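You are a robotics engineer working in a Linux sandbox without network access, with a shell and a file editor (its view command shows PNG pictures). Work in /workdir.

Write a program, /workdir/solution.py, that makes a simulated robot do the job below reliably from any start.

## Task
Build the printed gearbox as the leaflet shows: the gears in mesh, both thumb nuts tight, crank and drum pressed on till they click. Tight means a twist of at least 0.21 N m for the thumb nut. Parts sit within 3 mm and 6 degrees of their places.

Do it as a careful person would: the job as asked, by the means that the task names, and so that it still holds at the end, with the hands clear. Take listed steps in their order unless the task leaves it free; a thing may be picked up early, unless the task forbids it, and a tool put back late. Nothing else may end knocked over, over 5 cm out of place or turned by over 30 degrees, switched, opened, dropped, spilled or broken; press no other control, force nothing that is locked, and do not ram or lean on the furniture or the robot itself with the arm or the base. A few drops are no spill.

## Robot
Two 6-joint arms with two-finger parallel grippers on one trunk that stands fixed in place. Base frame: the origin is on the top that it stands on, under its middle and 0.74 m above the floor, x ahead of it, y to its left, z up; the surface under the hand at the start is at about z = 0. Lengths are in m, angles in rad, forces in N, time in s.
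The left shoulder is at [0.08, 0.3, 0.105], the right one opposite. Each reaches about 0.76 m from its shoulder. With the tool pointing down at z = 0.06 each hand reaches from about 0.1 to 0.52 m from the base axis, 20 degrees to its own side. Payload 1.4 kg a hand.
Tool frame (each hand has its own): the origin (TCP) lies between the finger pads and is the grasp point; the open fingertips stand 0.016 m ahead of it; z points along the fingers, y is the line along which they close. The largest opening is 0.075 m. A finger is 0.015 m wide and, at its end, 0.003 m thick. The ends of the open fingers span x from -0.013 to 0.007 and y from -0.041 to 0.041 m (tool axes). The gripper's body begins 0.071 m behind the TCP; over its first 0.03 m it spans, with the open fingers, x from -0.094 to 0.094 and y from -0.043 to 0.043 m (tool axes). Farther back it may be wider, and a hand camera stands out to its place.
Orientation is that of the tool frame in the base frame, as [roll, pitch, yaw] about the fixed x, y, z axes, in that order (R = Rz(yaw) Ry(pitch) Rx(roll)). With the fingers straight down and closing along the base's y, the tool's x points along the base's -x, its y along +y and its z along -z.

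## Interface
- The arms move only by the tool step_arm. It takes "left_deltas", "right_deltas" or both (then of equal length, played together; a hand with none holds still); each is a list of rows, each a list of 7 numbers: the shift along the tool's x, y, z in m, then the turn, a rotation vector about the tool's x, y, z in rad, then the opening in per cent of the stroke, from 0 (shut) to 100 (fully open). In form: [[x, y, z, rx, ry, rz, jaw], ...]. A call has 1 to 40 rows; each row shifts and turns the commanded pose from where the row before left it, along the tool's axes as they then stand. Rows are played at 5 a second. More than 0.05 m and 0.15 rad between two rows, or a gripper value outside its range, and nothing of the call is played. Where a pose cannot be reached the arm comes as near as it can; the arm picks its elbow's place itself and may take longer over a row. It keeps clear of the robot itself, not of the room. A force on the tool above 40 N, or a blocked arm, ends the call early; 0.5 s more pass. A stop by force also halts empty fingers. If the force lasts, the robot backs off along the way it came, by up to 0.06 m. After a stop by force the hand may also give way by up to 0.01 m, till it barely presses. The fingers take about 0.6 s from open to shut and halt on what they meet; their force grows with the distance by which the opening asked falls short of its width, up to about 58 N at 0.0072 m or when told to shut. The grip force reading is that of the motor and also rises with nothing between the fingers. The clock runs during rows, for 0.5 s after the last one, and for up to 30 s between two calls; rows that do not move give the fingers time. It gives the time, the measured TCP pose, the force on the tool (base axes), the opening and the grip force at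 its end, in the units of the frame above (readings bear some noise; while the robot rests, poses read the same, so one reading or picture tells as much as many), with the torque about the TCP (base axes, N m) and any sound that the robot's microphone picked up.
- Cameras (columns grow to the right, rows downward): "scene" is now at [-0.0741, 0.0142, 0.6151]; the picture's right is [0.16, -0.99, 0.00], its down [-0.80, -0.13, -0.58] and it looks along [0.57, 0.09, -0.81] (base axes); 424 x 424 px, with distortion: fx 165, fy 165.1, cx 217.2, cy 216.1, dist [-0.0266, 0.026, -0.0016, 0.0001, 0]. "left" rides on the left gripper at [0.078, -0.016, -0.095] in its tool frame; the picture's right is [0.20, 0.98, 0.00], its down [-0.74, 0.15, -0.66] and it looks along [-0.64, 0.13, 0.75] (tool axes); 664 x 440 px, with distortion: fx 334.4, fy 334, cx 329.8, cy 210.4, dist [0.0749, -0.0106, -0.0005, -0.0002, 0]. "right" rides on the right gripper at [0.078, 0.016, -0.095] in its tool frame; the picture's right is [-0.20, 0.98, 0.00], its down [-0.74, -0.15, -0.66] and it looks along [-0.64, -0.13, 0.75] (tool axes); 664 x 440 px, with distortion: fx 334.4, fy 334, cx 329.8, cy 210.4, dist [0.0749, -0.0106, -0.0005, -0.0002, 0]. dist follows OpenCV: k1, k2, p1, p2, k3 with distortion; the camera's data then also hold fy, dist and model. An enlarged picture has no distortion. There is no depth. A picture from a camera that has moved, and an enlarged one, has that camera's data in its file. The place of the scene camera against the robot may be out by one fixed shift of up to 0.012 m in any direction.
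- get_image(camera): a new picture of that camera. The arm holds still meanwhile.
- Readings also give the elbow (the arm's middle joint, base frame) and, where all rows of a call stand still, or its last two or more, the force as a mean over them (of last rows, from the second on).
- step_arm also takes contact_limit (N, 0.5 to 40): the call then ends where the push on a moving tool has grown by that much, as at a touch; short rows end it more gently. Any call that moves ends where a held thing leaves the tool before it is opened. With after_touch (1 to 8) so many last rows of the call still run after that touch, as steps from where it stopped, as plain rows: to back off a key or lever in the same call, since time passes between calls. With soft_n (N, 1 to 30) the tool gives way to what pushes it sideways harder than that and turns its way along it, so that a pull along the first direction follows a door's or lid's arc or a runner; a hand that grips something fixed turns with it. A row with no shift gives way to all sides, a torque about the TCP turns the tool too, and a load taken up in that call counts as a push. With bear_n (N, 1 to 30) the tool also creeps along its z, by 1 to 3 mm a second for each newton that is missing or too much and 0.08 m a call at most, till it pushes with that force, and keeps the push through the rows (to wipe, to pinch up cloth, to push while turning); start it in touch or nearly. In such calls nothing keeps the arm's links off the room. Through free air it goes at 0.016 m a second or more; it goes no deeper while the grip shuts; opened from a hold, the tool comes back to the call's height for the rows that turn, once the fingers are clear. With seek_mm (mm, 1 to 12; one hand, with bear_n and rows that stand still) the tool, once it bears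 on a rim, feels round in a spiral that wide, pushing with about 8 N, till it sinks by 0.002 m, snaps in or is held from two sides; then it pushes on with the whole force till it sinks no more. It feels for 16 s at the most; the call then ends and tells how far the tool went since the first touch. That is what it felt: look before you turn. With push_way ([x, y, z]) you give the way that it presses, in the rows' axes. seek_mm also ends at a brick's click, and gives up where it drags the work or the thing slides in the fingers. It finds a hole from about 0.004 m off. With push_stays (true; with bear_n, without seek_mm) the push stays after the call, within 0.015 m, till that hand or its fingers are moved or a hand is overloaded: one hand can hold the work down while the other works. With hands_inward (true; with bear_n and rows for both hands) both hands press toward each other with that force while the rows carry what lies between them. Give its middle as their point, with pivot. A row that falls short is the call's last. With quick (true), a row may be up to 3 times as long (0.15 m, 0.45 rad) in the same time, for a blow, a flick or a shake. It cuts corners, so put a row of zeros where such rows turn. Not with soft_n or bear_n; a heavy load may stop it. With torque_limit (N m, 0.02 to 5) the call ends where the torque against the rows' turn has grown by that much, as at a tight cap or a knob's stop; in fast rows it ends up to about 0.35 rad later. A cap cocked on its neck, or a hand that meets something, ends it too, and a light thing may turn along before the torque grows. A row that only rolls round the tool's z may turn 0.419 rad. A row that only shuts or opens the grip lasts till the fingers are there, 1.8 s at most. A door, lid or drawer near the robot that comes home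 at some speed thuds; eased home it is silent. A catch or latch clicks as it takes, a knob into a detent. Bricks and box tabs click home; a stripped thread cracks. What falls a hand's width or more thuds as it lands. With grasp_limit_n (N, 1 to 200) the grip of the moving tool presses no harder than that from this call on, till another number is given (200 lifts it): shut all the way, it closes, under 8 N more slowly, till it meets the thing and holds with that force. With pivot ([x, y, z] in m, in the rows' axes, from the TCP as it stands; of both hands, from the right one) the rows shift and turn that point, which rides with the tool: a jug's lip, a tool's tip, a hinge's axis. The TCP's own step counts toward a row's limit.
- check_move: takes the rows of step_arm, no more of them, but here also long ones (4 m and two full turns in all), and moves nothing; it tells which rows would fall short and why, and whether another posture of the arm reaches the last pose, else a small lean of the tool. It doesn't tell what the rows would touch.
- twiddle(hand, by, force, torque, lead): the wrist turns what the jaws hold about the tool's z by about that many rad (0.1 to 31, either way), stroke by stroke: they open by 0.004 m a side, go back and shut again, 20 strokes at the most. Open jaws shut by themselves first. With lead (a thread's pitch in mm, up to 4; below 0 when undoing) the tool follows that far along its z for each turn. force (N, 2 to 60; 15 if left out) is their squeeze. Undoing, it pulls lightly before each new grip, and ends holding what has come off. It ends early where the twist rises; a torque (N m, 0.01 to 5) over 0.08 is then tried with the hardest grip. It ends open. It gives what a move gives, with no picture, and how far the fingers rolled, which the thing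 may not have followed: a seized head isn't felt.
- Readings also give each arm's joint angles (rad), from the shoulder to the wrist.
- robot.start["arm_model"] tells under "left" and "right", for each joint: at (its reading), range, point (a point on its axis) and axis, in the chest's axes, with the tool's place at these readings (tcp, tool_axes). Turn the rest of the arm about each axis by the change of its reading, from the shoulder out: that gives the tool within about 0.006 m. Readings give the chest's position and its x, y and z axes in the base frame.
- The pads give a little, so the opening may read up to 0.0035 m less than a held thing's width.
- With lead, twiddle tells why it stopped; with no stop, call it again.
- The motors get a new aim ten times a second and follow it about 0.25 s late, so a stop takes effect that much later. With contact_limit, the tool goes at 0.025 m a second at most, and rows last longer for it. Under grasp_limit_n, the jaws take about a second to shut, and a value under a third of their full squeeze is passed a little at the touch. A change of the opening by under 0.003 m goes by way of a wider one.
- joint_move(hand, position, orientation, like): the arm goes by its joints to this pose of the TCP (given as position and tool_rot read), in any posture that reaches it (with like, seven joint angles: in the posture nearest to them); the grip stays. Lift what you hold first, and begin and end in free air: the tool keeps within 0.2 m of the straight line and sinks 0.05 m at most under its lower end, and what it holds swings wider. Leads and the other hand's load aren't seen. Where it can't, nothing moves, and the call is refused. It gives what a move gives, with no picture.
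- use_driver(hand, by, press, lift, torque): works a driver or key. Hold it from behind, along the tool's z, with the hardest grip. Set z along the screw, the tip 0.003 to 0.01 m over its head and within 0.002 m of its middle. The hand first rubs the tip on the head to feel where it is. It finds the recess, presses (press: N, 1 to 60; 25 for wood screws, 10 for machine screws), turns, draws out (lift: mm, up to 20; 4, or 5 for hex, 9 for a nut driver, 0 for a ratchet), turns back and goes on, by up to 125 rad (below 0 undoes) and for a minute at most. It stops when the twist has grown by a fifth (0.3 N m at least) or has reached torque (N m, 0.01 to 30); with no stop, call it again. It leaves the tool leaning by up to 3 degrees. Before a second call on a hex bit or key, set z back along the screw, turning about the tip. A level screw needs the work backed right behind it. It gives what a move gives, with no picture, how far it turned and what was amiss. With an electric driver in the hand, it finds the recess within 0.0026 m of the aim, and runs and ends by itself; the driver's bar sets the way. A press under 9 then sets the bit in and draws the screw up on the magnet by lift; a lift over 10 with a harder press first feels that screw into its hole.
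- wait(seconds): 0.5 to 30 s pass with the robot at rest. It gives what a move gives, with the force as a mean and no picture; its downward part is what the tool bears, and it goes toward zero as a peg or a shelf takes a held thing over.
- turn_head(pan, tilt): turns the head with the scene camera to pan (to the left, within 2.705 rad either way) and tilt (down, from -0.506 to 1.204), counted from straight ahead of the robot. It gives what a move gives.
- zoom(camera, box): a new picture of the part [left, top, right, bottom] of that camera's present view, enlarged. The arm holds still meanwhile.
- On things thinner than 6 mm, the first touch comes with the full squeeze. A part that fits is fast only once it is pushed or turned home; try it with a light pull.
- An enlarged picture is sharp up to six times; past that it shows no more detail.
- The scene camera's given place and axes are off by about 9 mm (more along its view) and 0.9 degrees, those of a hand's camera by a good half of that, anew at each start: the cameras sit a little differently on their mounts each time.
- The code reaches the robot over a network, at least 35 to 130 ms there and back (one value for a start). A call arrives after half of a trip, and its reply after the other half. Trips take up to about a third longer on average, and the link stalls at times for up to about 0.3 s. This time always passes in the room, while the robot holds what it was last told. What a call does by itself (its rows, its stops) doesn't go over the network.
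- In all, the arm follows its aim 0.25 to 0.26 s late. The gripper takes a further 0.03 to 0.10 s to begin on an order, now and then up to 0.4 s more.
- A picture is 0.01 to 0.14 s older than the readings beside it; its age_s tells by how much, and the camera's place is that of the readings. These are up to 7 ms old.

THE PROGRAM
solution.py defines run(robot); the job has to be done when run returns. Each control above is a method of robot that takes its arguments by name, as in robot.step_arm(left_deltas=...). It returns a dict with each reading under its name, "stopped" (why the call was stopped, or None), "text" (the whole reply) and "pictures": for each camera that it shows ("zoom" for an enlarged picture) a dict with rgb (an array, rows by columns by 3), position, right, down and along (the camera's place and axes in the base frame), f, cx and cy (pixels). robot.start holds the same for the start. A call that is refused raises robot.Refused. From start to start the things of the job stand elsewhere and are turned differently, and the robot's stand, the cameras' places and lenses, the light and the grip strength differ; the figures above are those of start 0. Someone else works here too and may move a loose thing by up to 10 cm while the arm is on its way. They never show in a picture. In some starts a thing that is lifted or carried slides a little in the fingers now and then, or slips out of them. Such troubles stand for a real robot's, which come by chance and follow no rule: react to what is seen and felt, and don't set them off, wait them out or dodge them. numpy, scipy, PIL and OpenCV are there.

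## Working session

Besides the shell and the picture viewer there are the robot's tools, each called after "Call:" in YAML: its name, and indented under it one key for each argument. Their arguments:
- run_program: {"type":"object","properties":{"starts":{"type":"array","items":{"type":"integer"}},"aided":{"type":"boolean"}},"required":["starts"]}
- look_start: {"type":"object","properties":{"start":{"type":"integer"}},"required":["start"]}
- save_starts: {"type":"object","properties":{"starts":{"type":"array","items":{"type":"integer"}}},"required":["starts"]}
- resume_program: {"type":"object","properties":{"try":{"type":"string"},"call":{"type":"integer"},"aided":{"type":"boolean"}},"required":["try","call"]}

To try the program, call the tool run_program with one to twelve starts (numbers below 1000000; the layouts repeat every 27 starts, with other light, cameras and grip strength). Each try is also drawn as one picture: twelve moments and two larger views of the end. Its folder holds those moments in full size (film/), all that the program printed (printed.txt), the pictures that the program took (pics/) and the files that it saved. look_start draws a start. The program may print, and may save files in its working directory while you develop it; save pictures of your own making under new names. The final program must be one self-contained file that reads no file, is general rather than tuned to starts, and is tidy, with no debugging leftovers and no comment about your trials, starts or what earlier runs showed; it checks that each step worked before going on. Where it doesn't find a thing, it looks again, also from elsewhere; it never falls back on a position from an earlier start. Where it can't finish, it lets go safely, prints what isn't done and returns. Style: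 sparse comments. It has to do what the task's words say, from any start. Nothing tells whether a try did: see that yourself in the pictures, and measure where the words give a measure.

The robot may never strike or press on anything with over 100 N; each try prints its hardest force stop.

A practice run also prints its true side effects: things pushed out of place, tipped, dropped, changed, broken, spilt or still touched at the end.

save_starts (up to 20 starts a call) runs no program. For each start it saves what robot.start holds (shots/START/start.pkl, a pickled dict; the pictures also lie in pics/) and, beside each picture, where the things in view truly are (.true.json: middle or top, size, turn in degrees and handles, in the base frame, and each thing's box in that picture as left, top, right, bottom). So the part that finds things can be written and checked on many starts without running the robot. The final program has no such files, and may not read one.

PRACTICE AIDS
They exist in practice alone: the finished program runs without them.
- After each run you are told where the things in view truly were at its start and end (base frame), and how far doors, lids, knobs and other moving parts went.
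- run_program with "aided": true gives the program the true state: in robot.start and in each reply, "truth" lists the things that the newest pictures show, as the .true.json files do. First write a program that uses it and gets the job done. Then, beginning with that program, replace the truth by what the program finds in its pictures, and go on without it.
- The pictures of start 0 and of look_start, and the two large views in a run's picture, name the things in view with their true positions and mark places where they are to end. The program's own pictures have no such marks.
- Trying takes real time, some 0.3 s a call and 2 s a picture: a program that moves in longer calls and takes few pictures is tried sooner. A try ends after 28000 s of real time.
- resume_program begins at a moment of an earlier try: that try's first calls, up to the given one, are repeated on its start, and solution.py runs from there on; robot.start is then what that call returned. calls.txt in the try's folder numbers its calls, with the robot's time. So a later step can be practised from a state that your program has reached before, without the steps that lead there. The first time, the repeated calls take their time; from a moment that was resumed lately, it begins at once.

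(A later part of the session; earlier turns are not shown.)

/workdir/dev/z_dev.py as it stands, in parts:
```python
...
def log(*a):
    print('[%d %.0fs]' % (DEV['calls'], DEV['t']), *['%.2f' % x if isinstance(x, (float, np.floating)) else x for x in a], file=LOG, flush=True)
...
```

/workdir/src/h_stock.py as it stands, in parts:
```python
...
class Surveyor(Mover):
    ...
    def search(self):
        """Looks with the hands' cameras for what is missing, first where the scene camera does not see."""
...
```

```bash
cd /workdir; cp -r src dev/src_048; sed -n '/STEP long/,/STEP short/p' runs/048_start137/log.txt | grep -v "travel\|  base " | cut -c1-270 | head -120
```

```text
[32 39s] STEP long spacer D right cost 1.30 tilt 8.00 (16, 8, 0.0) (339.8 -249.8 0.0 yaw -0.6 lean 0.0)  
[37 57s]   sight long spacer score 0.82 share 0.80 moved [-1.3  6.3 -3.7] (338.5 -243.6 -3.7 yaw -1.8 lean 0.9) no truth
[39 58s]   sight long spacer score 0.86 share 0.78 moved [-2.3 -0.   0.3] (341.2 -244.2 0.2 yaw -4.4 lean 0.5) no truth
[42 62s]   grasp miss [-0.4  0.1 -0.4]
[43 63s]   gap 14.10 of 16
[46 68s]    < step_arm {} stopped in row 12 (right hand): the held thing left the tool; the commanded pose is now the measured one heard: thud
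[47 69s] TROUBLE Dropped('the long spacer slipped out of the fingers') 
[62 74s] INSPECT long spacer [431.4 -28.4  15. ] no truth
[65 89s]   patches [(0.4, array([-40.2,  30.8,   0. ])), (1.6, array([ 25.4, -59.7,   0. ]))]
[69 94s]   patches [(1.3, array([43. , 51.1,  0. ]))]
[70 94s]   any long spacer 0.03 [0.13, 0.21] (411.2 39.2 53.4 yaw -151.9 lean 46.0) rivals [(-0.1, 57), (-0.14, 30), (-0.07, 30), (-0.09, 29), (-0.07, 58), (0.03, 45), (-0.07, 73), (-0.04, 17), (-0.13, 44), (-0.02, 16), (-0.08, 44), (-0.03, 49)] no truth
[70 94s] INSPECT long spacer [289.8  -7.5  15. ] no truth
[73 101s]   patches []
[73 101s] INSPECT long spacer [ 291.  -307.7   15. ] no truth
[76 106s]   patches []
[76 106s] INSPECT long spacer [277.4  86.6  15. ] no truth
[81 115s]   patches [(1.7, array([-6.1, 29.1,  0. ]))]
[85 121s]   patches []
[85 121s] search for ['long spacer']
[90 132s] INSPECT long spacer [ 328.  -174.1   15. ] no truth
[93 135s]   patches [(1.6, array([82.9,  2.7,  0. ]))]
[97 142s]   patches []
[97 142s] search for ['long spacer']
[100 149s] INSPECT long spacer [422.6  43.6  15. ] no truth
[105 159s]   patches [(1.5, array([ 41.7, -14.9,   0. ])), (0.6, array([-39.6,   9.7,   0. ])), (1.6, array([ 44.3, -51.4,   0. ]))]
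[109 166s]   patches [(0.9, array([61.2,  5.6, -0. ]))]
[110 166s]   any long spacer 0.04 [0.02, 0.14] (407.1 48.1 61.4 yaw -172.7 lean 59.4) rivals [(0.01, 30), (0.04, 30), (0.04, 59), (0.02, 46), (-0.03, 59), (-0.0, 51), (-0.02, 29), (0.03, 49), (0.01, 43), (0.01, 47), (-0.03, 32), (-0.04, 15)] no truth
[110 166s] INSPECT long spacer [286.4  19.   15. ] no truth
[113 170s]   patches []
[113 170s] INSPECT long spacer [457.9  59.4  15. ] no truth
[116 174s]   patches [(0.3, array([-67.7, -12. ,   0. ])), (1.7, array([-11.6,  52.2,   0. ]))]
[120 180s]   patches [(1.1, array([33.9, 25.9,  0. ])), (1.2, array([ 42.5, -68.2,  -0. ]))]
[121 180s]   any long spacer 0.10 [0.24, 0.03] (422.4 70.2 48.1 yaw -173.3 lean 68.9) rivals [(-0.08, 74), (0.03, 45), (-0.03, 87), (-0.07, 94), (-0.04, 90), (-0.09, 89), (-0.02, 75), (-0.05, 91), (0.01, 70), (-0.03, 44), (0.1, 68), (-0.02, 89)] no truth
[121 180s] INSPECT long spacer [427.7 -24.6  15. ] no truth
[124 186s]   patches [(1.1, array([-41.9,  58.5,   0. ])), (0.4, array([-36.5,  18.6,   0. ])), (1.5, array([ 29.6, -72.8,  -0. ]))]
[128 195s]   patches [(1.4, array([ 55.3, -39.6,   0. ]))]
[129 195s]   any long spacer 0.02 [0.21, 0.06] (396.5 -29.3 48.7 yaw -51.5 lean 24.3) rivals [(-0.01, 19), (-0.05, 42), (0.02, 24), (-0.11, 44), (-0.09, 74), (-0.1, 88), (-0.06, 29), (-0.13, 43), (-0.0, 56), (-0.12, 29), (-0.08, 1), (-0.12, 44)] no truth
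[129 195s] search for ['long spacer']
[132 200s] INSPECT long spacer [282.3  42.9  15. ] no truth
[135 204s]   patches []
[135 204s] INSPECT long spacer [426.9   6.3  15. ] no truth
[138 213s]   patches [(0.1, array([-35. ,  -2.5,   0. ])), (0.6, array([37. , 56.4,  0. ]))]
[142 219s]   patches [(1.2, array([ 70.2, -44.7,   0. ]))]
[143 219s]   any long spacer 0.04 [0.04, 0.21] (417.1 5.4 62.4 yaw 126.9 lean 75.0) rivals [(-0.05, 45), (0.03, 64), (-0.01, 60), (0.04, 75), (-0.03, 49), (-0.08, 29), (-0.07, 45), (-0.01, 74), (-0.01, 35), (-0.1, 56), (-0.06, 30), (-0.07, 43)] no truth
[143 219s] INSPECT long spacer [ 421.5 -369.9   15. ] no truth
[148 229s]   patches [(1.4, array([-70.9,  40.2,   0. ])), (0.3, array([-6.2, 11. ,  0. ]))]
[152 236s]   patches [(0.1, array([ 2.9, 12.3,  0. ]))]
[153 236s]   any long spacer 0.50 [0.64, 0.44] (416.4 -363.8 7.1 yaw 44.8 lean 86.1) rivals [(0.33, 91), (0.48, 71), (0.5, 86), (0.43, 61), (0.47, 86), (0.3, 24), (0.42, 77), (0.24, 61), (0.23, 13), (0.48, 71), (0.27, 46), (0.47, 72)] no truth
[153 236s] STEP long spacer D right cost 9.16 tilt 37.00 (16, 14, 0.0) (416.4 -363.8 7.1 yaw 44.8 lean 86.1) ASTRAY 
[156 240s]   rival 0.37 0.32 (417.8 -356.5 8.7 yaw 22.9 lean 88.5) (417.5 -358.9 7.5 yaw 41.5 lean 86.1)
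[156 240s]   sight long spacer score 0.61 share 0.37 moved [1.4 7.3 1.6] (417.8 -356.5 8.7 yaw 22.9 lean 88.5) no truth
[156 240s] TROUBLE Trouble('the long spacer is not where it was') 
[170 246s] INSPECT long spacer [ 412.4 -354.6   15. ] no truth
[173 259s]   patches [(0.2, array([-2. ,  1.2,  0. ]))]
[177 265s]   patches [(1.4, array([55.5, -7.3,  0. ])), (0.2, array([11.8,  3. ,  0. ])), (0.8, array([-54.3,  34.1,   0. ]))]
[178 265s]   any long spacer 0.47 [0.45, 0.61] (414.3 -343.6 0.6 yaw -95.3 lean 79.7) rivals [(0.43, 88), (0.47, 79), (0.17, 18), (0.29, 61), (0.4, 92), (0.39, 99), (0.18, 59), (0.18, 58), (0.37, 86), (0.39, 79), (0.11, 70), (0.23, 44)] no truth
[178 265s] STEP long spacer D right cost 8.89 tilt -20.00 (16, 14, 0.0) (414.3 -343.6 0.6 yaw -95.3 lean 79.7) ASTRAY 
[181 269s]   sight long spacer score 0.48 share 0.76 moved [1.2 1.5 1.1] (415.5 -342.1 1.7 yaw -86.5 lean 79.9) no truth
[183 270s]   sight long spacer score 0.51 share 0.75 moved [-0.2  0.8  2.3] (415.3 -341.2 4.1 yaw -82.9 lean 79.8) no truth
[185 272s]   sight long spacer score 0.56 share 0.74 moved [-0.3 -0.9  0. ] (415.0 -342.1 4.1 yaw -58.0 lean 79.6) no truth
[190 278s]   grasp miss [ 3.   0.4 -1.3]
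[191 279s]   gap 14.60 of 16
[192 281s] SET DOWN long spacer (153.7 1.5 2.6 yaw 72.2 lean 20.0) cost 5.88 tool tilt 38.28 will lie (155.0 5.0 0.0 yaw 72.0 lean 0.0)
[195 290s]   held long spacer share 0.74 n 51 support 0.35 moved [ 0.8  1.2 -0.   5.8  0.1 -4.9] lean 21.85 no truth
[199 296s] STEP long spacer D left cost 1.22 tilt 0.00 (16, 8, 0.0) (155.0 5.0 0.0 yaw 72.0 lean 0.0)  
[204 305s]   rival 0.28 0.35 (152.4 15.8 -0.4 yaw 69.6 lean 0.3) (152.9 15.1 -1.1 yaw 70.3 lean 1.7)
[204 305s]   sight long spacer score 0.47 share 0.28 moved [-2.6 10.8 -0.4] (152.4 15.8 -0.4 yaw 69.6 lean 0.3) no truth
[205 305s] TROUBLE Trouble('the long spacer is not where it was') 
[219 311s] INSPECT long spacer [150.2  19.6  15. ] no truth
[222 327s]   patches [(1.3, array([-27.4,  20.5,   0. ])), (0.6, array([-2.3, -2.4,  0. ]))]
[226 334s]   patches [(0.2, array([ 0.8, -9.8, -0. ]))]
[227 334s]   any long spacer 0.56 [0.6, 0.57] (149.2 2.2 7.1 yaw 143.1 lean 89.6) rivals [(0.53, 88), (0.51, 74), (0.52, 90), (0.39, 59), (0.47, 63), (0.48, 101), (0.52, 75), (0.53, 75), (0.56, 89), (0.46, 61), (0.34, 28), (0.19, 29)] no truth
[227 334s] STEP long spacer D right cost 8.57 tilt 42.00 (16, 14, 0.0) (149.2 2.2 7.1 yaw 143.1 lean 89.6) ASTRAY 
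[232 345s]   rival 0.38 0.42 (155.4 19.0 6.6 yaw -28.2 lean 90.1) (153.4 15.0 8.2 yaw 85.2 lean 88.9)
[232 345s]   sight long spacer score 0.68 share 0.38 moved [ 6.2 16.8 -0.5] (155.4 19.0 6.6 yaw -28.2 lean 90.1) no truth
[232 345s] TROUBLE Trouble('the long spacer is not where it was') 
[246 350s] INSPECT long spacer [150.3  19.5  15. ] no truth
[249 365s]   patches [(0.1, array([-2.7, -3.9,  0. ]))]
[253 372s]   patches [(0.5, array([ 5.1, -4.6,  0. ])), (1.6, array([-18.4,  18.7,   0. ]))]
[254 372s]   any long spacer 0.53 [0.65, 0.48] (151.7 21.1 8.6 yaw 161.5 lean 90.0) rivals [(0.52, 89), (0.53, 89), (0.42, 83), (0.34, 82), (0.29, 57), (0.19, 89), (0.43, 83), (0.22, 91), (0.21, 69), (0.18, 28), (0.19, 24), (0.24, 55)] no truth
[254 372s] STEP long spacer D left cost 9.08 tilt 37.00 (16, 14, 0.0) (151.7 21.1 8.6 yaw 161.5 lean 90.0) ASTRAY 
[257 377s]   rival 0.47 0.39 (158.9 22.8 9.3 yaw -137.2 lean 88.1) (157.8 15.5 5.5 yaw 142.6 lean 91.5)
[257 377s]   sight long spacer score 0.61 share 0.47 moved [7.2 1.7 0.7] (158.9 22.8 9.3 yaw -137.2 lean 88.1) no truth
[259 379s]   rival 0.49 0.43 (156.3 26.7 10.4 yaw 173.5 lean 89.6) (155.5 24.0 8.8 yaw -57.3 lean 88.1)
[259 379s]   sight long spacer score 0.67 share 0.49 moved [-2.6  3.9  1.1] (156.3 26.7 10.4 yaw 173.5 lean 89.6) no truth
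[261 380s]   rival 0.38 0.38 (156.8 29.1 12.1 yaw -45.4 lean 89.3) (157.8 36.4 16.1 yaw 141.1 lean 90.8)
[261 380s]   sight long spacer score 0.65 share 0.38 moved [0.5 2.4 1.7] (156.8 29.1 12.1 yaw -45.4 lean 89.3) no truth
[261 380s] TROUBLE Trouble('the long spacer is not where it was') 
[275 388s] INSPECT long spacer [150.2  19.5  15. ] no truth
[278 403s]   patches [(0.6, array([-2.2, -2.4, -0. ])), (0.8, array([130.6,  15.9,   0. ]))]
[282 409s]   patches [(0.5, array([9.7, 5.6, 0. ]))]
[283 409s]   any long spacer 0.30 [0.51, 0.2] (153.7 12.2 -5.2 yaw 64.6 lean 63.1) rivals [(0.23, 18), (0.23, 78), (0.28, 75), (0.11, 30), (0.21, 72), (0.15, 26), (0.29, 99), (0.23, 47), (0.28, 99), (0.21, 40), (0.3, 63), (0.27, 12)] no truth
[283 409s] INSPECT long spacer [292.8 -31.6  15. ] no truth
[286 417s]   patches []
[286 417s] INSPECT long spacer [289.8  -7.7  15. ] no truth
[291 426s]   patches []
[291 426s] INSPECT long spacer [277.3  87.4  15. ] no truth
[294 430s]   patches []
[294 430s] search for ['long spacer']
[300 445s] INSPECT long spacer [92.5 41.8 15. ] no truth
[305 455s]   patches [(0.4, array([ 53.1, -27. ,   0. ]))]
[307 455s]   check 25 left hand would fall short: row 19, 20, 21, 22, 23, 24, 25 (row 19: the arm would meet the robot's body; short by 0.01 m and 0.209 rad; no clear posture reaches the last pose from here; it does with t
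[308 455s]   check 25 left hand would fall short: row 20, 21, 22, 23, 24, 25 (row 20: the arm would meet the robot's body; short by 0.014 m and 0.175 rad; no clear posture reaches the last pose from here; it does with the 
[311 462s]   patches [(0.5, array([29.4, -1.2, -0. ])), (1.5, array([ 8.1, 21. , -0. ]))]
[312 462s]   any long spacer 0.55 [0.64, 0.61] (153.2 19.7 9.1 yaw -7.7 lean 91.5) rivals [(0.49, 90), (0.5, 89), (0.46, 92), (0.48, 87), (0.44, 85), (0.23, 89), (0.55, 91), (0.29, 61), (0.22, 75), (0.32, 48), (0.23, 44), (0.27, 33)] no truth
[312 462s] STEP long spacer D right cost 12.22 tilt 37.00 (16, 14, 0.0) (145.7 -0.9 8.5 yaw 172.3 lean 88.5) ASTRAY 
[317 475s]   rival 0.41 0.37 (152.5 14.6 7.9 yaw -151.7 lean 87.5) (153.2 15.9 7.3 yaw 162.5 lean 89.8)
[317 475s]   sight long spacer score 0.65 share 0.41 moved [ 6.8 15.5 -0.5] (152.5 14.6 7.9 yaw -151.7 lean 87.5) no truth
[319 476s]   rival 0.47 0.47 (150.8 8.6 10.6 yaw -178.4 lean 88.4) (150.7 8.3 10.8 yaw -178.3 lean 88.7)
[319 476s]   sight long spacer score 0.72 share 0.47 moved [-1.6 -6.   2.7] (150.8 8.6 10.6 yaw -178.4 lean 88.4) no truth
[321 478s]   rival 0.49 0.51 (149.7 7.1 11.9 yaw 161.7 lean 89.8) (149.9 7.3 11.9 yaw 140.8 lean 90.6)
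[321 478s]   sight long spacer score 0.72 share 0.49 moved [-1.2 -1.5  1.3] (149.7 7.1 11.9 yaw 161.7 lean 89.8) no truth
[324 482s]   grasp miss [ 0.3 -0.5 -0.3]
[325 484s]   gap 14.70 of 16
[326 485s] SET DOWN long spacer (187.8 -61.9 2.6 yaw -47.6 lean 20.0) cost 7.34 tool tilt 33.00 will lie (190.0 -65.0 0.0 yaw -48.0 lean 0.0)
[329 492s]   held long spacer share 0.17 n 19 support 0.05 moved [ 0.7 -0.3 -0.3  6.1 -0.2 -4.8] lean 20.19 no truth
[333 498s] STEP long spacer D left cost 1.24 tilt 0.00 (16, 8, 0.0) (190.0 -65.0 0.0 yaw -48.0 lean 0.0)  
[338 510s]   rival 0.41 0.40 (186.0 -96.4 1.8 yaw -47.7 lean 0.3) (185.6 -93.8 7.7 yaw -48.2 lean 2.0)
[338 510s]   sight long spacer score 0.50 share 0.41 moved [ -4.  -31.4   1.8] (186.0 -96.4 1.8 yaw -47.7 lean 0.3) no truth
[339 510s] TROUBLE Trouble('the long spacer is not where it was') 
```

View /workdir/runs/048_start137/film.png

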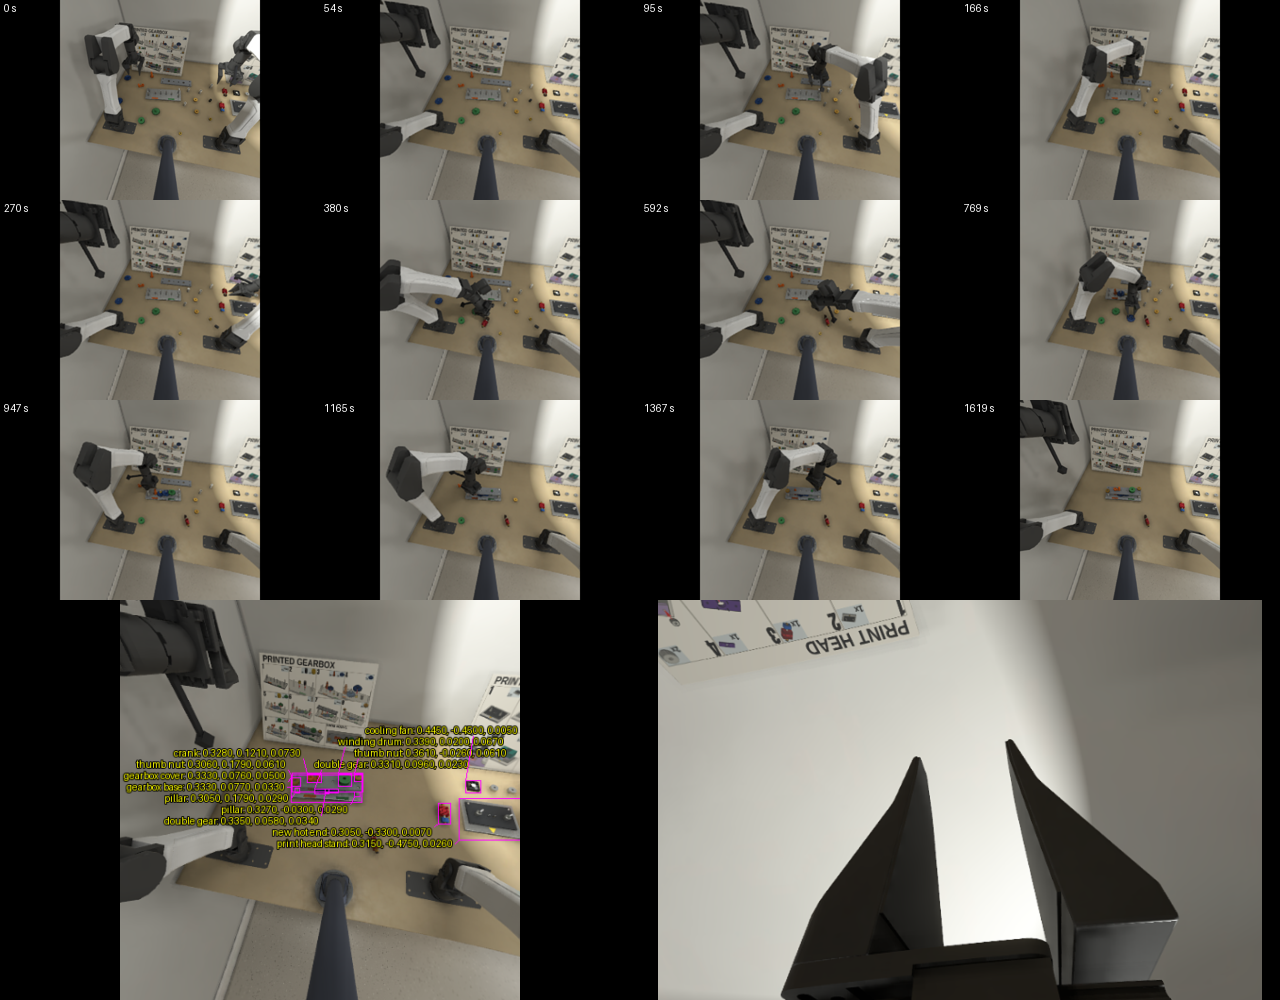

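```bash
cd /workdir; sed -n '/^\[339 /,/STEP short/p' runs/048_start137/log.txt | grep "INSPECT\|any \|STEP\|search\|TROUBLE" | cut -c1-150 | head -60; cat src/e_find.py
```

```text
[339 510s] TROUBLE Trouble('the long spacer is not where it was') 
[353 516s] INSPECT long spacer [188.4 -86.6  11. ] no truth
[361 539s]   any long spacer 0.23 [0.17, 0.35] (187.3 -80.5 4.7 yaw -64.2 lean 49.5) rivals [(0.17, 13), (0.23, 49), (0.22, 21), (0.15, 31), (0.22, 23
[361 539s] INSPECT long spacer [ 158.5 -277.9   15. ] no truth
[370 556s]   any long spacer 0.90 [0.99, 0.9] (158.1 -291.7 7.2 yaw -54.7 lean 91.3) rivals [(0.62, 80), (0.9, 91), (0.45, 62), (0.71, 87), (0.86, 91)
[370 556s] STEP long spacer D left cost 16.13 tilt 42.00 (16, 14, 0.0) (169.3 -272.7 6.7 yaw 125.3 lean 88.7) ASTRAY 
[373 562s] TROUBLE NoWay('there is no free way') 
[373 562s] STEP long spacer D left cost 20.13 tilt 42.00 (16, 14, 0.0) (169.3 -272.7 6.7 yaw 125.3 lean 88.7) ASTRAY 
[374 562s] TROUBLE NoWay('there is no free way') 
[374 562s] STEP long spacer D right cost 20.86 tilt -32.00 (16, 14, 0.0) (169.3 -272.7 6.7 yaw 125.3 lean 88.7) ASTRAY 
[394 599s] STEP long spacer D left cost 1.28 tilt 0.00 (16, 8, 0.0) (225.0 5.0 0.0 yaw 48.0 lean 0.0)  
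[418 630s] STEP short spacer C left cost 2.23 tilt 0.00 (16, 2, 0.0) (74.5 -69.2 0.0 yaw -2.4 lean 0.0)  


COLOUR = {kind: COLOURS[shape.colours[0]] for kind, shape in SHAPES.items()}
SILHOUETTES = {**SHAPES, 'base': solid('grey', [slab(125, 45, 12)])}
# The turns (degrees) at which a part is sought from afar, and those from which its fit is begun again.
TURNS = {'base': np.arange(0, 180, 6), 'cover': np.arange(0, 180, 5), 'crank': np.arange(0, 360, 20)}
SPINS = {'double gear': (6, 12, -18, -12, -6), 'input pinion': (12, -12), 'output gear': (6, -6), 'thumb nut': (-10,), 'crank': (8, -8)}
# These look the same from either end, but the drum clicks only one way up.
REVERSIBLE = ('pillar', 'long spacer', 'short spacer')
TUBES = (*REVERSIBLE, 'winding drum')
FALLEN_MATCH = {colour: match_edges if colour == 'white' else match for colour in COLOURS}
# These have much the same silhouette when turned over about this height.
DISCS = {'double gear': 5, 'output gear': 5, 'thumb nut': 9.35}


def resting(kind, R):
    """The part turned by R with its lowest point on the table and its middle over the origin."""
    shape = SHAPES[kind]
    return pose(-(R @ shape.middle) * (1, 1, 0) - UP * (shape.vertices @ R[2]).min(), R)


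def turned_over(kind, T):
    return T @ pose(2 * SHAPES[kind].middle, rot((0, np.pi, 0)))


def right_way_up(kind, T, up):
    """The pose, with a tube's top taken to be the end that points along up."""
    return turned_over(kind, T) if kind in TUBES and T[:3, 2] @ up < 0 else T


def glimpse(view, kind, guesses, radius, matcher=match):
    """The best silhouette within radius mm of any of the guessed poses: its score and its pose."""
    shape, best = SILHOUETTES[kind], (0., guesses[0])
    for T in guesses:
        middle = apply(T, shape.middle)
        depth = apply(inv(view.camera), middle)[2]
        if depth < shape.radius * .5 + 50:
            continue
        scores, pixels = matcher(view, shape, T, COLOUR[kind], radius * view.f / depth)
        at = np.unravel_index(scores.argmax(), scores.shape)
        if scores[at] > best[0]:
            best = scores[at], shifted(T, view.ground(pixels[at], middle[2]) - middle)
    return best


def glimpses(view, kind, allowed):
    """Scores and poses of all that looks like an upright part of this kind, wherever allowed(points) holds."""
    shape, yaws = SILHOUETTES[kind], np.array(TURNS.get(kind, [0])) * DEG
    rows, columns = np.nonzero(((view.colour(COLOUR[kind]) > .6) & (view.blind == 0))[::2, ::2])
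    points = view.ground(2. * np.c_[columns, rows], shape.middle[2])
    points = points[allowed(points)]
    step = max(26, shape.radius * (1.2 if shape.radius < 60 else .7))
    cells, counts = np.unique(np.round(points[:, :2] / step), axis=0, return_counts=True)
    found = []
    for (x, y), count in zip(cells * step, counts):
        if count * 4 < .18 * (min(shape.radius, 70) * view.scale((x, y, 0))) ** 2:
            continue
        score, T = glimpse(view, kind, flat(x, y, 0, yaws) @ resting(kind, np.eye(3)), step * .7)
        if score > .2:
            score, T = glimpse(view, kind, [T], 6)
        if score > .3 and allowed(apply(T, shape.middle)[None])[0]:
            found.append((score, T))
    return found


def middle_of(kind, T):
    return apply(T, SHAPES[kind].middle)


def underside(kind, T):
    return apply(T, SHAPES[kind].vertices)[:, 2].min()


def distinct(sights):
    """Of sights (score, kind, pose, ...) at one place, the best."""
    kept = []
    for sight in sorted(sights, key=lambda s: -s[0]):
        room = lambda s: min(np.ptp(SHAPES[s[1]].vertices[:, 1]) / 2, 28)
        if all(np.hypot(*(middle_of(*sight[1:3]) - middle_of(*s[1:3]))[:2]) > room(sight) + room(s) for s in kept):
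            kept.append(sight)
    return kept


def locate(view, kind, T, sigma, reach, shifts=()):
    """The best fit within reach (mm) of T, tried at several turns of the part. If it is poor, it is begun
    again with each of the shifts, also without regard to colour."""
    reach = max(6., reach * view.scale(middle_of(kind, T)))
    guesses = [T] + [T @ flat(0, 0, 0, spin * DEG) for spin in SPINS.get(kind, ()) if sigma[2] > 5]
    fit, T = max(((Fit(view, SHAPES[kind], guess, sigma, reach), guess) for guess in guesses),
                 key=lambda pair: pair[0].count * (1.05 if pair[1] is T else 1))
    rivals = [Fit(view, shapes[kind], shifted(T, d), sigma, reach) for shapes in (SHAPES, PLAIN) * int(fit.share < .7) for d in shifts]
    return max([fit, *rivals], key=lambda fit: fit.count)


def fit_plate(view, shape, guess, sigma):
    """The fit of a long flat thing, which easily takes one of its edges for another: it is begun from many places."""
    scale = min(view.scale(guess[:3, 3]), view.f / 170)
    reach = float(np.clip(2 * max(sigma[3:]) * scale, 7, 70))
    starts = [guess @ flat(u, 0) for u in ((0, 14, -14, 28, -28) if reach > 20 else (0,))]
    fit = max((Fit(view, shape, guess, sigma, reach, start) for start in starts), key=lambda fit: fit.count)
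    for step in (3.5, 7, 3.5)[:3 if reach > 20 else 1]:
        rivals = [Fit(view, shape, guess, sigma, 1.4 * step, fit.T @ pose(shift)) for shift in np.vstack([np.eye(3), -np.eye(3)]) * step]
        fit = max([fit, *rivals], key=lambda fit: fit.count)
    return fit


def upright(T, z=None):
    return flat(*T[:2, 3], T[2, 3] if z is None else z, yaw_of(T))


def label_score(view, T):
    """How well the base's two labels show their colours where T puts them."""
    seen = []
    for corners, colour in LABELS:
        P = view.pixel(apply(T, np.linspace(corners[[0, 3]].mean(0), corners[1:3].mean(0), 12)[1:-1]))
        seen += list(sample(view.colour(colour), P[None])[0][view.usable(P)])
    return np.mean(seen) if len(seen) > 4 else np.nan


def find_base(view, allowed):
    """The fit of the base in a view from afar, or None."""
    for _, _, T in distinct([(score, 'base', T) for score, T in glimpses(view, 'base', allowed) if score > .35]):
        for guess in (T, T @ flat(0, 0, 0, np.pi)):
            fit = locate(view, 'base', guess, (1.2, 1.2, 4, 10, 10, 10), 12)
            if fit.share > .45 and label_score(view, fit.T) > .5:
                return max(fit, fit_plate(view, SHAPES['base'], guess, (1.2, 1.2, 4, 12, 12, 12)), key=lambda fit: fit.share * fit.support)


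def find_parts(view, kinds, allowed):
    """Sights (quality, kind, pose) of upright parts."""
    sights = []
    for kind in kinds:
        for score, _, T in distinct([(score, kind, T) for score, T in glimpses(view, kind, allowed) if score > .45]):
            fit = locate(view, kind, T, (1, 1, 10, 5, 5, 2), 8 if kind == 'cover' else 5)
            sights.append((score * fit.share * min(fit.support / .3, 1), kind, upright(fit.T, 0)))
    return [sight for sight in sights if sight[0] > .4]


def find_again(view, kind, guess, lean, height):
    """The score and the fit of a part near a guessed pose, whose lean and height may be off by so much."""
    if kind == 'cover':
        fit = fit_plate(view, SHAPES[kind], guess, (lean, lean, 5, 15, 15, height + .5))
        return 1.4 * fit.support, fit
    guesses = spun(guess, middle_of(kind, guess), np.array([-12, 0, 12] if kind in TURNS else [0]) * DEG)
    sights = [glimpse(view, kind, guesses, 22, matcher) for matcher in {match, FALLEN_MATCH[COLOUR[kind]]}]
    sigma = (lean, lean, 10, *[max(5, 1.4 * height)] * 2, height)
    return max(((score, locate(view, kind, T, sigma, 4, [0])) for score, T in sights), key=lambda sight: sight[0] * sight[1].share)


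def patches(view, kind, point):
    """Patches of a part's colour, as far away as point: how unlike the part each is in size, and the point under it."""
    mask = ((view.colour(COLOUR[kind]) > .5) & (view.blind == 0)).astype(np.uint8)
    for operation, mm in ((cv2.MORPH_OPEN, 2), (cv2.MORPH_CLOSE, 5)):
        mask = cv2.morphologyEx(mask, operation, cv2.getStructuringElement(cv2.MORPH_ELLIPSE, (int(mm * view.scale(point)) | 1,) * 2))
    _, _, stats, centres = cv2.connectedComponentsWithStats(mask)
    points = view.ground(centres[1:], point[2])
    unlike = [abs(np.log(area / (1.2 * SHAPES[kind].radius * view.scale(X)) ** 2)) for area, X in zip(stats[1:, 4], points)]
    return list(zip(unlike, points))


def outlines(view, kind, points):
    """As patches, by the outline of a tube that stands or lies near one of the points."""
    rests = [resting(kind, R) for R in (np.eye(3), *rot(np.outer(np.arange(0, 180, 15) * DEG, UP)) @ rot((np.pi / 2, 0, 0)))]
    sights = [glimpse(view, kind, pose(X) @ rests, 15, match_edges) for X in points if view.usable(view.pixel(X), -20)]
    return [(4 * (.95 - score), middle_of(kind, T)) for score, _, T in distinct([(score, kind, T) for score, T in sights])]


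def orientations(kind):
    """Rotations that sample all the ways in which a part may lie."""
    step, spins = (30, np.arange(0, 360, 30)) if kind == 'crank' else (15, [0])
    return Rotation.from_euler('ZYZ', [(yaw, lean, spin) for lean in range(0, 91 if kind in TUBES else 181, step) for spin in spins
                                       for yaw in np.linspace(0, 360, int(360 * np.sin(lean * DEG) / step) + 1, endpoint=False)], degrees=True).as_matrix()


def any_pose(views, kind, point):
    """How surely, and in which pose, two views show a part that lies anyhow near a point."""
    middle, R, found, plain = SHAPES[kind].middle, orientations(kind), [], [0] * (COLOUR[kind] == 'white')
    seen = [[glimpse(view, kind, [T], 12, FALLEN_MATCH[COLOUR[kind]]) for view in views] for T in pose(point - R @ middle, R)]
    for k, ((_, A), (_, B)) in enumerate(sorted(seen, key=lambda pair: -pair[0][0] - pair[1][0])[:12]):
        order = -1 if k % 2 else 1
        (one, other), (A, B) = views[::order], (A, B)[::order]
        first = locate(one, kind, A, (10, 10, 15, 6, 6, 6), 4, plain)
        second = locate(other, kind, shifted(first.T, apply(B, middle) - apply(first.T, middle)), (2, 2, 10, 6, 6, 6), 4, plain)
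        apart = np.linalg.norm((first.T - second.T)[:3, 2]) + np.linalg.norm(apply(first.T, middle) - apply(second.T, middle)) / 150
        found.append(((first.share + second.share) / 2 - apart, (first, second)[::order]))
    quality, fits = max(found, key=lambda f: f[0])
    if kind in DISCS:
        twins = [locate(view, kind, fit.T @ pose(UP * 2 * DISCS[kind], rot((np.pi, 0, 0))), (2, 2, 3, 2, 2, 2), 2) for view, fit in zip(views, fits)]
        log('  twins', [(int(lean_of(f.T) / DEG), int(f.merit), round(float(underside(kind, f.T)), 1)) for f in (*fits, *twins)])  #DEV
        fits = max(fits, twins, key=lambda pair: sum(fit.merit + 8 * min(underside(kind, fit.T) + 3, 0) for fit in pair))
    for k in (0, 1): snap(f'any{k}_{kind}', views[k], fits[k])  #DEV
    log('  any', kind, quality, [round(float(f.share), 2) for f in fits], pz(fits[1].T), 'rivals', [(round(float(q), 2), int(lean_of(f[1].T) / DEG)) for q, f in found], truth(kind, middle_of(kind, fits[1].T)))  #DEV
    return quality, fits[1].T


def find_cover(view, beside, point, base):
    """The fit of the cover, however it has fallen near a point; beside is the view without the base."""
    guesses = [flat(*point[:2], z, yaw) @ pose(R=rot((0, pitch * DEG, 0)))
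               for yaw in TURNS['cover'] * DEG for z, pitch in ((3, 0), (32, 15), (32, -15), (62, 0))]
    starts = [T for _, T in sorted((glimpse(beside, 'cover', [T], 110) for T in guesses), key=lambda sight: -sight[0])[:14]]
    starts += [base @ flat(0, v, 60, yaw * DEG) for v in (-16, 0, 16) for yaw in (-10, 0, 10)]
    rough = sorted((Fit(view, SHAPES['cover'], T, (15, 8, 6, 15, 10, 15), 26) for T in starts), key=lambda fit: -fit.merit)
    return max((fit_plate(view, SHAPES['cover'], fit.T, (8, 5, 4, 12, 8, 10)) for fit in rough[:4]), key=lambda fit: fit.merit)
```

```bash
cd /workdir; cat > dev/st_any.py <<'EOF'
import glob,re,collections
R=collections.defaultdict(list)
for f in sorted(glob.glob('/workdir/runs/0[34]*/log.txt')):
    run=f.split('/')[-2]
    if int(run[:3])<36: continue
    for l in open(f):
        m=re.search(r'\[(\d+) .*  any ([a-z ]+) (-?[\d.]+) \[(.*?)\] \((\S+) (\S+) (\S+) yaw \S+ lean (\S+)\)',l)
        if m and float(m[3])>.3:
            e=re.search(r'err \[(.*?)\]',l)
            err=None if not e else sum(float(x)**2 for x in e[1].split())**.5
            R[m[2]].append((float(m[3]),run,int(m[1]),round(float(m[5])),round(float(m[6])),round(float(m[7])),round(float(m[8])),None if err is None else round(err)))
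for k,v in R.items():
    v.sort(); print(k,len(v),'>=.7:',sum(x[0]>=.7 for x in v))
    for x in v:
        if x[0]<.7: print('   ',x)
EOF
python3 dev/st_any.py
```

```text
output gear 20 >=.7: 17
    (0.63, '044_start119', 291, 250, 378, 28, 132, None)
    (0.64, '036_start1', 157, 339, 183, -1, 1, 204)
    (0.67, '036_start3', 412, 394, 288, -2, 0, 161)
crank 30 >=.7: 29
    (0.52, '048_start143', 726, 518, 411, 12, 179, None)
double gear 30 >=.7: 26
    (0.37, '036_start6', 148, 454, 235, -2, 7, 3)
    (0.54, '045_start124', 335, 172, -32, 33, 88, None)
    (0.55, '038_start86', 247, 162, 115, 28, 89, 5)
    (0.58, '045_start124', 219, 168, -33, 34, 90, None)
thumb nut 36 >=.7: 31
    (0.39, '045_start134', 365, 296, -110, 1, 21, None)
    (0.4, '037_start57', 771, 210, 55, 2, 8, 3)
    (0.44, '036_start1', 1025, 338, 117, 14, 12, 325)
    (0.46, '036_start10', 538, 253, -71, 12, 8, 13)
    (0.65, '036_start2', 423, 297, 56, 25, 179, 13)
pillar 69 >=.7: 44
    (0.31, '036_start1', 1033, 319, 140, 12, 85, 102)
    (0.31, '036_start7', 385, 311, 125, 1, 1, 212)
    (0.31, '036_start9', 989, 77, -288, 11, 61, 378)
    (0.32, '036_start9', 1286, 259, 150, 3, 86, 58)
    (0.33, '036_start1', 1067, 64, 214, 3, 85, 216)
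    (0.33, '036_start7', 613, 306, -23, 9, 82, 144)
    (0.33, '036_start7', 629, 302, 26, -19, 92, 158)
    (0.33, '036_start9', 1027, 61, 205, 1, 90, 132)
    (0.33, '037_start63', 553, 320, 69, 19, 88, 97)
    (0.34, '036_start7', 460, 355, 185, 7, 91, 274)
    (0.34, '036_start7', 714, 290, -53, 28, 98, 141)
    (0.35, '037_start66', 198, -43, 254, 74, 92, 467)
    (0.35, '045_start134', 378, 332, 25, 18, 91, None)
    (0.37, '036_start2', 454, 287, 80, 9, 90, 176)
    (0.38, '036_start1', 726, 296, 26, 16, 89, 107)
    (0.4, '036_start9', 683, 268, 230, 17, 89, 99)
    (0.41, '037_start63', 584, 239, -5, 10, 95, 28)
    (0.48, '036_start0', 401, 269, 106, 15, 3, 4)
    (0.54, '036_start7', 888, 300, 122, 12, 1, 204)
    (0.56, '036_start9', 645, 533, -36, -11, 21, 15)
    (0.59, '037_start63', 623, 23, -231, 23, 89, 327)
    (0.6, '045_start133', 515, 377, 20, 18, 89, None)
    (0.63, '045_start133', 537, 376, 19, 19, 90, None)
    (0.66, '045_start133', 427, 347, 37, 19, 90, None)
    (0.69, '045_start133', 493, 349, 37, 27, 95, None)
long spacer 16 >=.7: 7
    (0.47, '048_start137', 178, 414, -344, 1, 80, None)
    (0.5, '048_start137', 153, 416, -364, 7, 86, None)
    (0.53, '048_start137', 254, 152, 21, 9, 90, None)
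    (0.55, '048_start137', 312, 153, 20, 9, 92, None)
    (0.56, '048_start137', 227, 149, 2, 7, 90, None)
    (0.59, '046_start17', 150, 89, -125, 2, 0, 4)
    (0.61, '041_start105', 60, 243, -32, -3, 7, None)
    (0.67, '037_start70', 95, 209, 221, -3, 12, 8)
    (0.69, '040_start52', 242, 236, -175, 2, 1, 10)
short spacer 18 >=.7: 15
    (0.32, '043_start5', 228, 285, -276, 6, 90, 136)
    (0.34, '037_start70', 456, 329, -132, 13, 79, 341)
    (0.39, '037_start70', 249, 331, -15, 20, 81, 173)
input pinion 20 >=.7: 17
    (0.6, '037_start63', 116, 288, 150, 10, 0, 3)
    (0.63, '043_start0', 216, 147, 339, 4, 2, 6)
    (0.69, '036_start6', 68, 380, 58, 11, 0, 3)
winding drum 62 >=.7: 59
    (0.36, '043_start0', 151, 437, 333, 0, 59, 20)
    (0.64, '043_start0', 204, 169, -107, 21, 90, 4)
    (0.67, '043_start7', 350, 218, -145, 20, 90, None)
```

```bash
cd /workdir; sed -n '/STEP crank/,$p' runs/048_start143/log.txt | grep -v "travel\|  base \|patches" | cut -c1-200 | head -150
```

```text
[649 1085s] STEP crank A left cost 3.87 tilt -10.00 (22, 2, 0) (308.8 343.8 2.2 yaw 17.7 lean 0.0)  
[652 1089s]   sight crank score 0.94 share 0.95 moved [-1.1 -2.7 -0.2] (307.7 341.2 2.1 yaw 17.4 lean 0.7) no truth
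[655 1090s]   sight crank score 0.92 share 0.97 moved [ 0.7  1.3 -1.3] (308.5 342.5 0.6 yaw 17.4 lean 0.9) no truth
[657 1092s]   sight crank score 0.94 share 0.97 moved [-0.8 -0.5  0.1] (307.6 342.0 0.8 yaw 17.5 lean 0.9) no truth
[662 1099s]   grasp miss [0.6 0.3 0.6]
[663 1100s]   gap 20.90 of 22
[666 1104s]    < step_arm {} stopped in row 11 (left hand): the held thing left the tool; the commanded pose is now the measured one heard: thud
[667 1106s] TROUBLE Dropped('the crank slipped out of the fingers') 
[682 1110s] INSPECT crank [179.7 324.3  15. ] no truth
[691 1128s]   any crank 0.88 [0.88, 0.92] (164.9 328.2 12.7 yaw -49.1 lean 91.0) rivals [(0.45, 65), (0.43, 65), (0.65, 91), (0.25, 88), (0.35, 111), (0.45, 101), (0.88, 90), (0.37, 61), (0.28, 111), 
[691 1128s] STEP crank A left cost 10.08 tilt -20.00 (14, 24, 27.7) (164.9 328.2 12.7 yaw -49.1 lean 91.0) ASTRAY 
[694 1140s]   sight crank score 0.82 share 0.81 moved [-0.9  0.3  0.3] (164.0 328.5 13.0 yaw -48.5 lean 91.3) no truth
[696 1141s]   sight crank score 0.83 share 0.82 moved [-0.2 -0.3  0.4] (163.7 328.2 13.4 yaw -48.6 lean 90.6) no truth
[698 1144s]   grasp miss [-0.2  0.3 -0.4]
[699 1145s]   gap 11.00 of 14
[700 1146s] SET DOWN crank (161.6 53.1 5.2 yaw -145.0 lean 28.0) cost 8.41 tool tilt 42.91 will lie (164.7 47.1 0.0 yaw -144.0 lean 0.0)
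[702 1154s]    < step_arm {} stopped in row 13 (left hand): the held thing left the tool; the commanded pose is now the measured one heard: thud
[703 1155s] TROUBLE Dropped('the crank slipped out of the fingers') 
[718 1159s] INSPECT crank [510.7 403.   15. ] no truth
[726 1170s]   any crank 0.52 [0.43, 0.67] (517.6 410.9 12.1 yaw -135.6 lean 179.2) rivals [(0.17, 115), (0.37, 30), (0.33, 54), (0.23, 135), (0.24, 154), (0.39, 20), (0.38, 129), (0.52, 179), (0.23, 2
[726 1170s] search for ['crank']
[729 1184s] search for ['crank']
[732 1191s] search for ['crank']
[735 1199s] search for ['crank']
[738 1205s] search for ['crank']
[742 1217s]    < step_arm {} None right hand out of reach, approached as far as the arm can: row 31 (row 31: the arm would meet the robot's body; short by 0.008 m and 0.035 rad)
[742 1217s] search for ['crank']
[746 1224s] TROUBLE Trouble('no crank is in reach') 
[760 1229s] INSPECT crank [510.8 402.9  15. ] no truth
[768 1238s]   any crank 0.89 [0.89, 0.98] (516.9 409.6 0.5 yaw -133.0 lean 0.8) rivals [(0.24, 117), (0.21, 29), (0.89, 0), (0.25, 24), (0.15, 153), (0.23, 98), (0.18, 123), (0.24, 98), (0.1, 154), (0
[768 1238s] STEP crank A left cost 6.73 tilt 32.00 (14, 19, 27.7) (516.9 409.6 0.5 yaw -133.0 lean 0.0)  
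[771 1249s]   sight crank score 0.91 share 0.96 moved [-2.7  1.2 -0.8] (514.2 410.8 -0.3 yaw -133.7 lean 0.9) no truth
[773 1250s]   sight crank score 0.92 share 0.97 moved [-0.3  0.1 -0.4] (513.8 410.8 -0.8 yaw -133.6 lean 0.8) no truth
[777 1255s]   grasp miss [ 0.4  0.6 -0.1]
[778 1256s]   gap 11.60 of 14
[779 1258s] SET DOWN crank (161.0 -5.4 0.0 yaw 120.0 lean 0.0) cost 3.74 tool tilt 31.81 will lie (161.0 -5.4 0.0 yaw 120.0 lean 0.0)
[781 1261s]    < step_arm {} stopped in row 1 (left hand): the held thing left the tool; the commanded pose is now the measured one 
[782 1262s] TROUBLE Dropped('the crank slipped out of the fingers') 
[797 1268s] INSPECT crank [492.8 458.2  15. ] no truth
[805 1277s]   any crank 0.85 [0.89, 0.93] (508.3 476.9 11.5 yaw -153.3 lean 90.2) rivals [(0.85, 90), (0.83, 89), (0.33, 106), (0.31, 63), (0.3, 64), (0.21, 32), (0.2, 35), (0.3, 147), (0.15, 145), (0
[805 1277s] NUDGE crank left cost 24.72 (508.3 476.9 11.5 yaw -153.3 lean 90.2) along [-5.6 53.7  0. ] lean 40.52
[808 1288s]   sight crank score 0.90 share 0.90 moved [-2.9 -0.8 -1.9] (505.4 476.1 9.6 yaw -153.6 lean 90.1) no truth
[811 1295s]   pushed [ 1.5 -0.8 -0.3] [-2.8 -2.   0.4]
[812 1298s] TROUBLE Trouble('the crank had to be pushed into the open') 
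[826 1303s] INSPECT crank [505.5 483.6  15. ] no truth
[834 1317s]   any crank 0.86 [0.87, 0.93] (507.0 486.7 10.2 yaw -161.9 lean 90.0) rivals [(0.32, 112), (0.56, 85), (0.5, 84), (0.86, 89), (0.28, 93), (0.17, 176), (0.17, 60), (0.29, 24), (0.13, 37), (
[834 1317s] STEP crank A left cost 37.93 tilt 16.00 (14, 24, 27.7) (507.0 486.7 10.2 yaw -161.9 lean 90.0) ASTRAY 
[837 1332s]   sight crank score 0.92 share 0.97 moved [2.8 0.1 0.3] (509.8 486.8 10.6 yaw -161.1 lean 89.0) no truth
[840 1335s]   sight crank score 0.89 share 0.97 moved [ 0.1  0.3 -0.4] (509.9 487.1 10.2 yaw -160.9 lean 89.0) no truth
[840 1335s] TROUBLE NoWay('the crank cannot be taken this way') 
[840 1335s] TROUBLE Trouble('no crank is in reach') 
[855 1347s] INSPECT crank [492.2 469.3  15. ] no truth
[863 1358s]   any crank 0.79 [0.91, 0.77] (510.5 485.6 11.1 yaw -162.6 lean 87.5) rivals [(0.33, 115), (0.78, 87), (0.35, 114), (0.79, 87), (0.5, 88), (0.73, 85), (0.28, 30), (0.28, 67), (0.51, 89), (
[863 1358s] STEP crank A left cost 34.15 tilt 16.00 (14, 24, 27.7) (510.5 485.6 11.1 yaw -162.6 lean 87.5) ASTRAY 
[866 1371s]   sight crank score 0.89 share 0.95 moved [-0.5  1.4 -0.5] (510.0 487.0 10.6 yaw -161.0 lean 89.1) no truth
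[869 1374s]   sight crank score 0.90 share 0.94 moved [-0.3  0.9 -0.3] (509.7 487.9 10.3 yaw -160.8 lean 89.1) no truth
[869 1374s] TROUBLE NoWay('the crank cannot be taken this way') 
[869 1374s] TROUBLE Trouble('no crank is in reach') 
[884 1386s] INSPECT crank [492.5 469.2  15. ] no truth
[892 1398s]   any crank 0.83 [0.97, 0.8] (508.1 485.2 12.7 yaw -161.7 lean 92.5) rivals [(0.8, 90), (0.83, 92), (0.25, 126), (0.78, 85), (0.32, 61), (0.24, 59), (0.43, 91), (0.16, 177), (0.24, 140), (
[892 1398s] STEP crank A left cost 42.45 tilt 16.00 (14, 24, 27.7) (508.1 485.2 12.7 yaw -161.7 lean 92.5) ASTRAY 
[895 1412s]   sight crank score 0.91 share 0.96 moved [ 1.7  1.9 -1.8] (509.7 487.2 10.9 yaw -160.9 lean 89.1) no truth
[898 1414s]   sight crank score 0.90 share 0.96 moved [-0.   0.3 -0.4] (509.7 487.5 10.4 yaw -160.9 lean 89.2) no truth
[898 1414s] TROUBLE NoWay('the crank cannot be taken this way') 
[898 1414s] TROUBLE Trouble('no crank is in reach') 
[913 1427s] INSPECT crank [492.4 469.2  15. ] no truth
[921 1440s]   any crank 0.84 [0.97, 0.8] (507.3 488.3 9.6 yaw -161.4 lean 90.9) rivals [(0.84, 90), (0.4, 83), (0.27, 110), (0.21, 65), (0.24, 55), (0.28, 27), (0.15, 56), (0.19, 110), (0.22, 62), (0.
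[921 1440s] STEP crank A left cost 61.93 tilt 16.00 (14, 24, 27.7) (507.3 488.3 9.6 yaw -161.4 lean 90.9) ASTRAY 
[925 1459s]   sight crank score 0.94 share 0.97 moved [ 3.1 -2.1  1. ] (510.4 486.2 10.5 yaw -161.2 lean 89.0) no truth
[928 1461s]   sight crank score 0.92 share 0.92 moved [-0.  -0.4 -0.4] (510.4 485.8 10.1 yaw -161.0 lean 89.0) no truth
[928 1461s] TROUBLE NoWay('the crank cannot be taken this way') 
[928 1461s] TROUBLE Trouble('no crank is in reach') 
[943 1474s] INSPECT crank [492.5 469.2  15. ] no truth
[951 1485s]   any crank 0.81 [0.87, 0.88] (508.8 483.6 10.2 yaw -162.1 lean 89.8) rivals [(0.72, 90), (0.81, 89), (0.28, 58), (0.26, 53), (0.57, 84), (0.25, 61), (0.18, 31), (0.27, 88), (0.28, 85), (0
[951 1485s] STEP crank A left cost 50.89 tilt 16.00 (14, 24, 27.7) (508.8 483.6 10.2 yaw -162.1 lean 89.8) ASTRAY 
[954 1496s]   sight crank score 0.90 share 0.97 moved [0.4 3.7 0.5] (509.1 487.2 10.7 yaw -160.9 lean 89.1) no truth
[957 1498s]   sight crank score 0.92 share 0.94 moved [ 1.6 -2.4 -0.3] (510.7 484.8 10.4 yaw -161.1 lean 89.1) no truth
[957 1498s] TROUBLE NoWay('the crank cannot be taken this way') 
[957 1498s] TROUBLE Trouble('no crank is in reach') 
[971 1505s] INSPECT crank [492.3 469.3  15. ] no truth
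[979 1516s]   any crank 0.78 [0.81, 0.83] (509.9 485.7 10.8 yaw -161.9 lean 89.1) rivals [(0.63, 90), (0.78, 88), (0.78, 89), (0.2, 60), (0.38, 66), (0.19, 109), (0.38, 89), (0.22, 32), (0.65, 90), (0
[979 1516s] STEP crank A left cost 61.96 tilt 16.00 (14, 24, 27.7) (509.9 485.7 10.8 yaw -161.9 lean 89.1) ASTRAY 
[982 1527s]   sight crank score 0.92 share 0.97 moved [-0.2  1.4 -0.3] (509.7 487.1 10.5 yaw -161.1 lean 89.1) no truth
[985 1529s]   sight crank score 0.92 share 0.96 moved [ 0.3 -0.5 -0.5] (510.1 486.7 10.0 yaw -161.0 lean 89.1) no truth
[985 1529s] TROUBLE NoWay('the crank cannot be taken this way') 
[985 1529s] TROUBLE Trouble('no crank is in reach') 
[1000 1542s] INSPECT crank [505.6 483.6  15. ] no truth
[1008 1550s]   any crank 0.84 [0.91, 0.84] (509.5 485.1 9.9 yaw -161.9 lean 88.9) rivals [(0.18, 117), (0.84, 88), (0.84, 88), (0.19, 63), (0.18, 159), (0.47, 98), (0.23, 55), (0.27, 61), (0.16, 24), 
[1008 1550s] STEP crank A left cost 63.29 tilt 16.00 (14, 24, 27.7) (509.5 485.1 9.9 yaw -161.9 lean 88.9) ASTRAY 
[1011 1560s]   sight crank score 0.91 share 0.96 moved [0.1 2.1 0.8] (509.6 487.2 10.7 yaw -161.0 lean 89.1) no truth
[1014 1562s]   sight crank score 0.92 share 0.94 moved [ 0.2  0.1 -0.7] (509.8 487.2 10.1 yaw -160.9 lean 89.0) no truth
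[1014 1562s] TROUBLE NoWay('the crank cannot be taken this way') 
[1014 1562s] TROUBLE Trouble('no crank is in reach') 
[1029 1575s] INSPECT crank [505.4 483.6  15. ] no truth
[1037 1586s]   any crank 0.83 [0.93, 0.84] (509.9 484.9 13.3 yaw -161.7 lean 91.7) rivals [(0.21, 114), (0.83, 90), (0.31, 59), (0.83, 91), (0.19, 87), (0.27, 109), (0.22, 66), (0.17, 39), (0.19, 177)
[1037 1586s] STEP crank A left cost 58.74 tilt 16.00 (14, 24, 27.7) (509.9 484.9 13.3 yaw -161.7 lean 91.7) ASTRAY 
[1040 1603s]   sight crank score 0.85 share 0.95 moved [ 0.2  2.  -2.3] (510.1 486.9 11.0 yaw -160.9 lean 89.1) no truth
[1043 1605s]   sight crank score 0.92 share 0.92 moved [ 0.8 -2.4 -0.8] (510.9 484.5 10.2 yaw -161.2 lean 89.0) no truth
[1043 1605s] TROUBLE NoWay('the crank cannot be taken this way') 
[1048 1617s] FAILED real 1751.74
[1049 1617s] truth []
```

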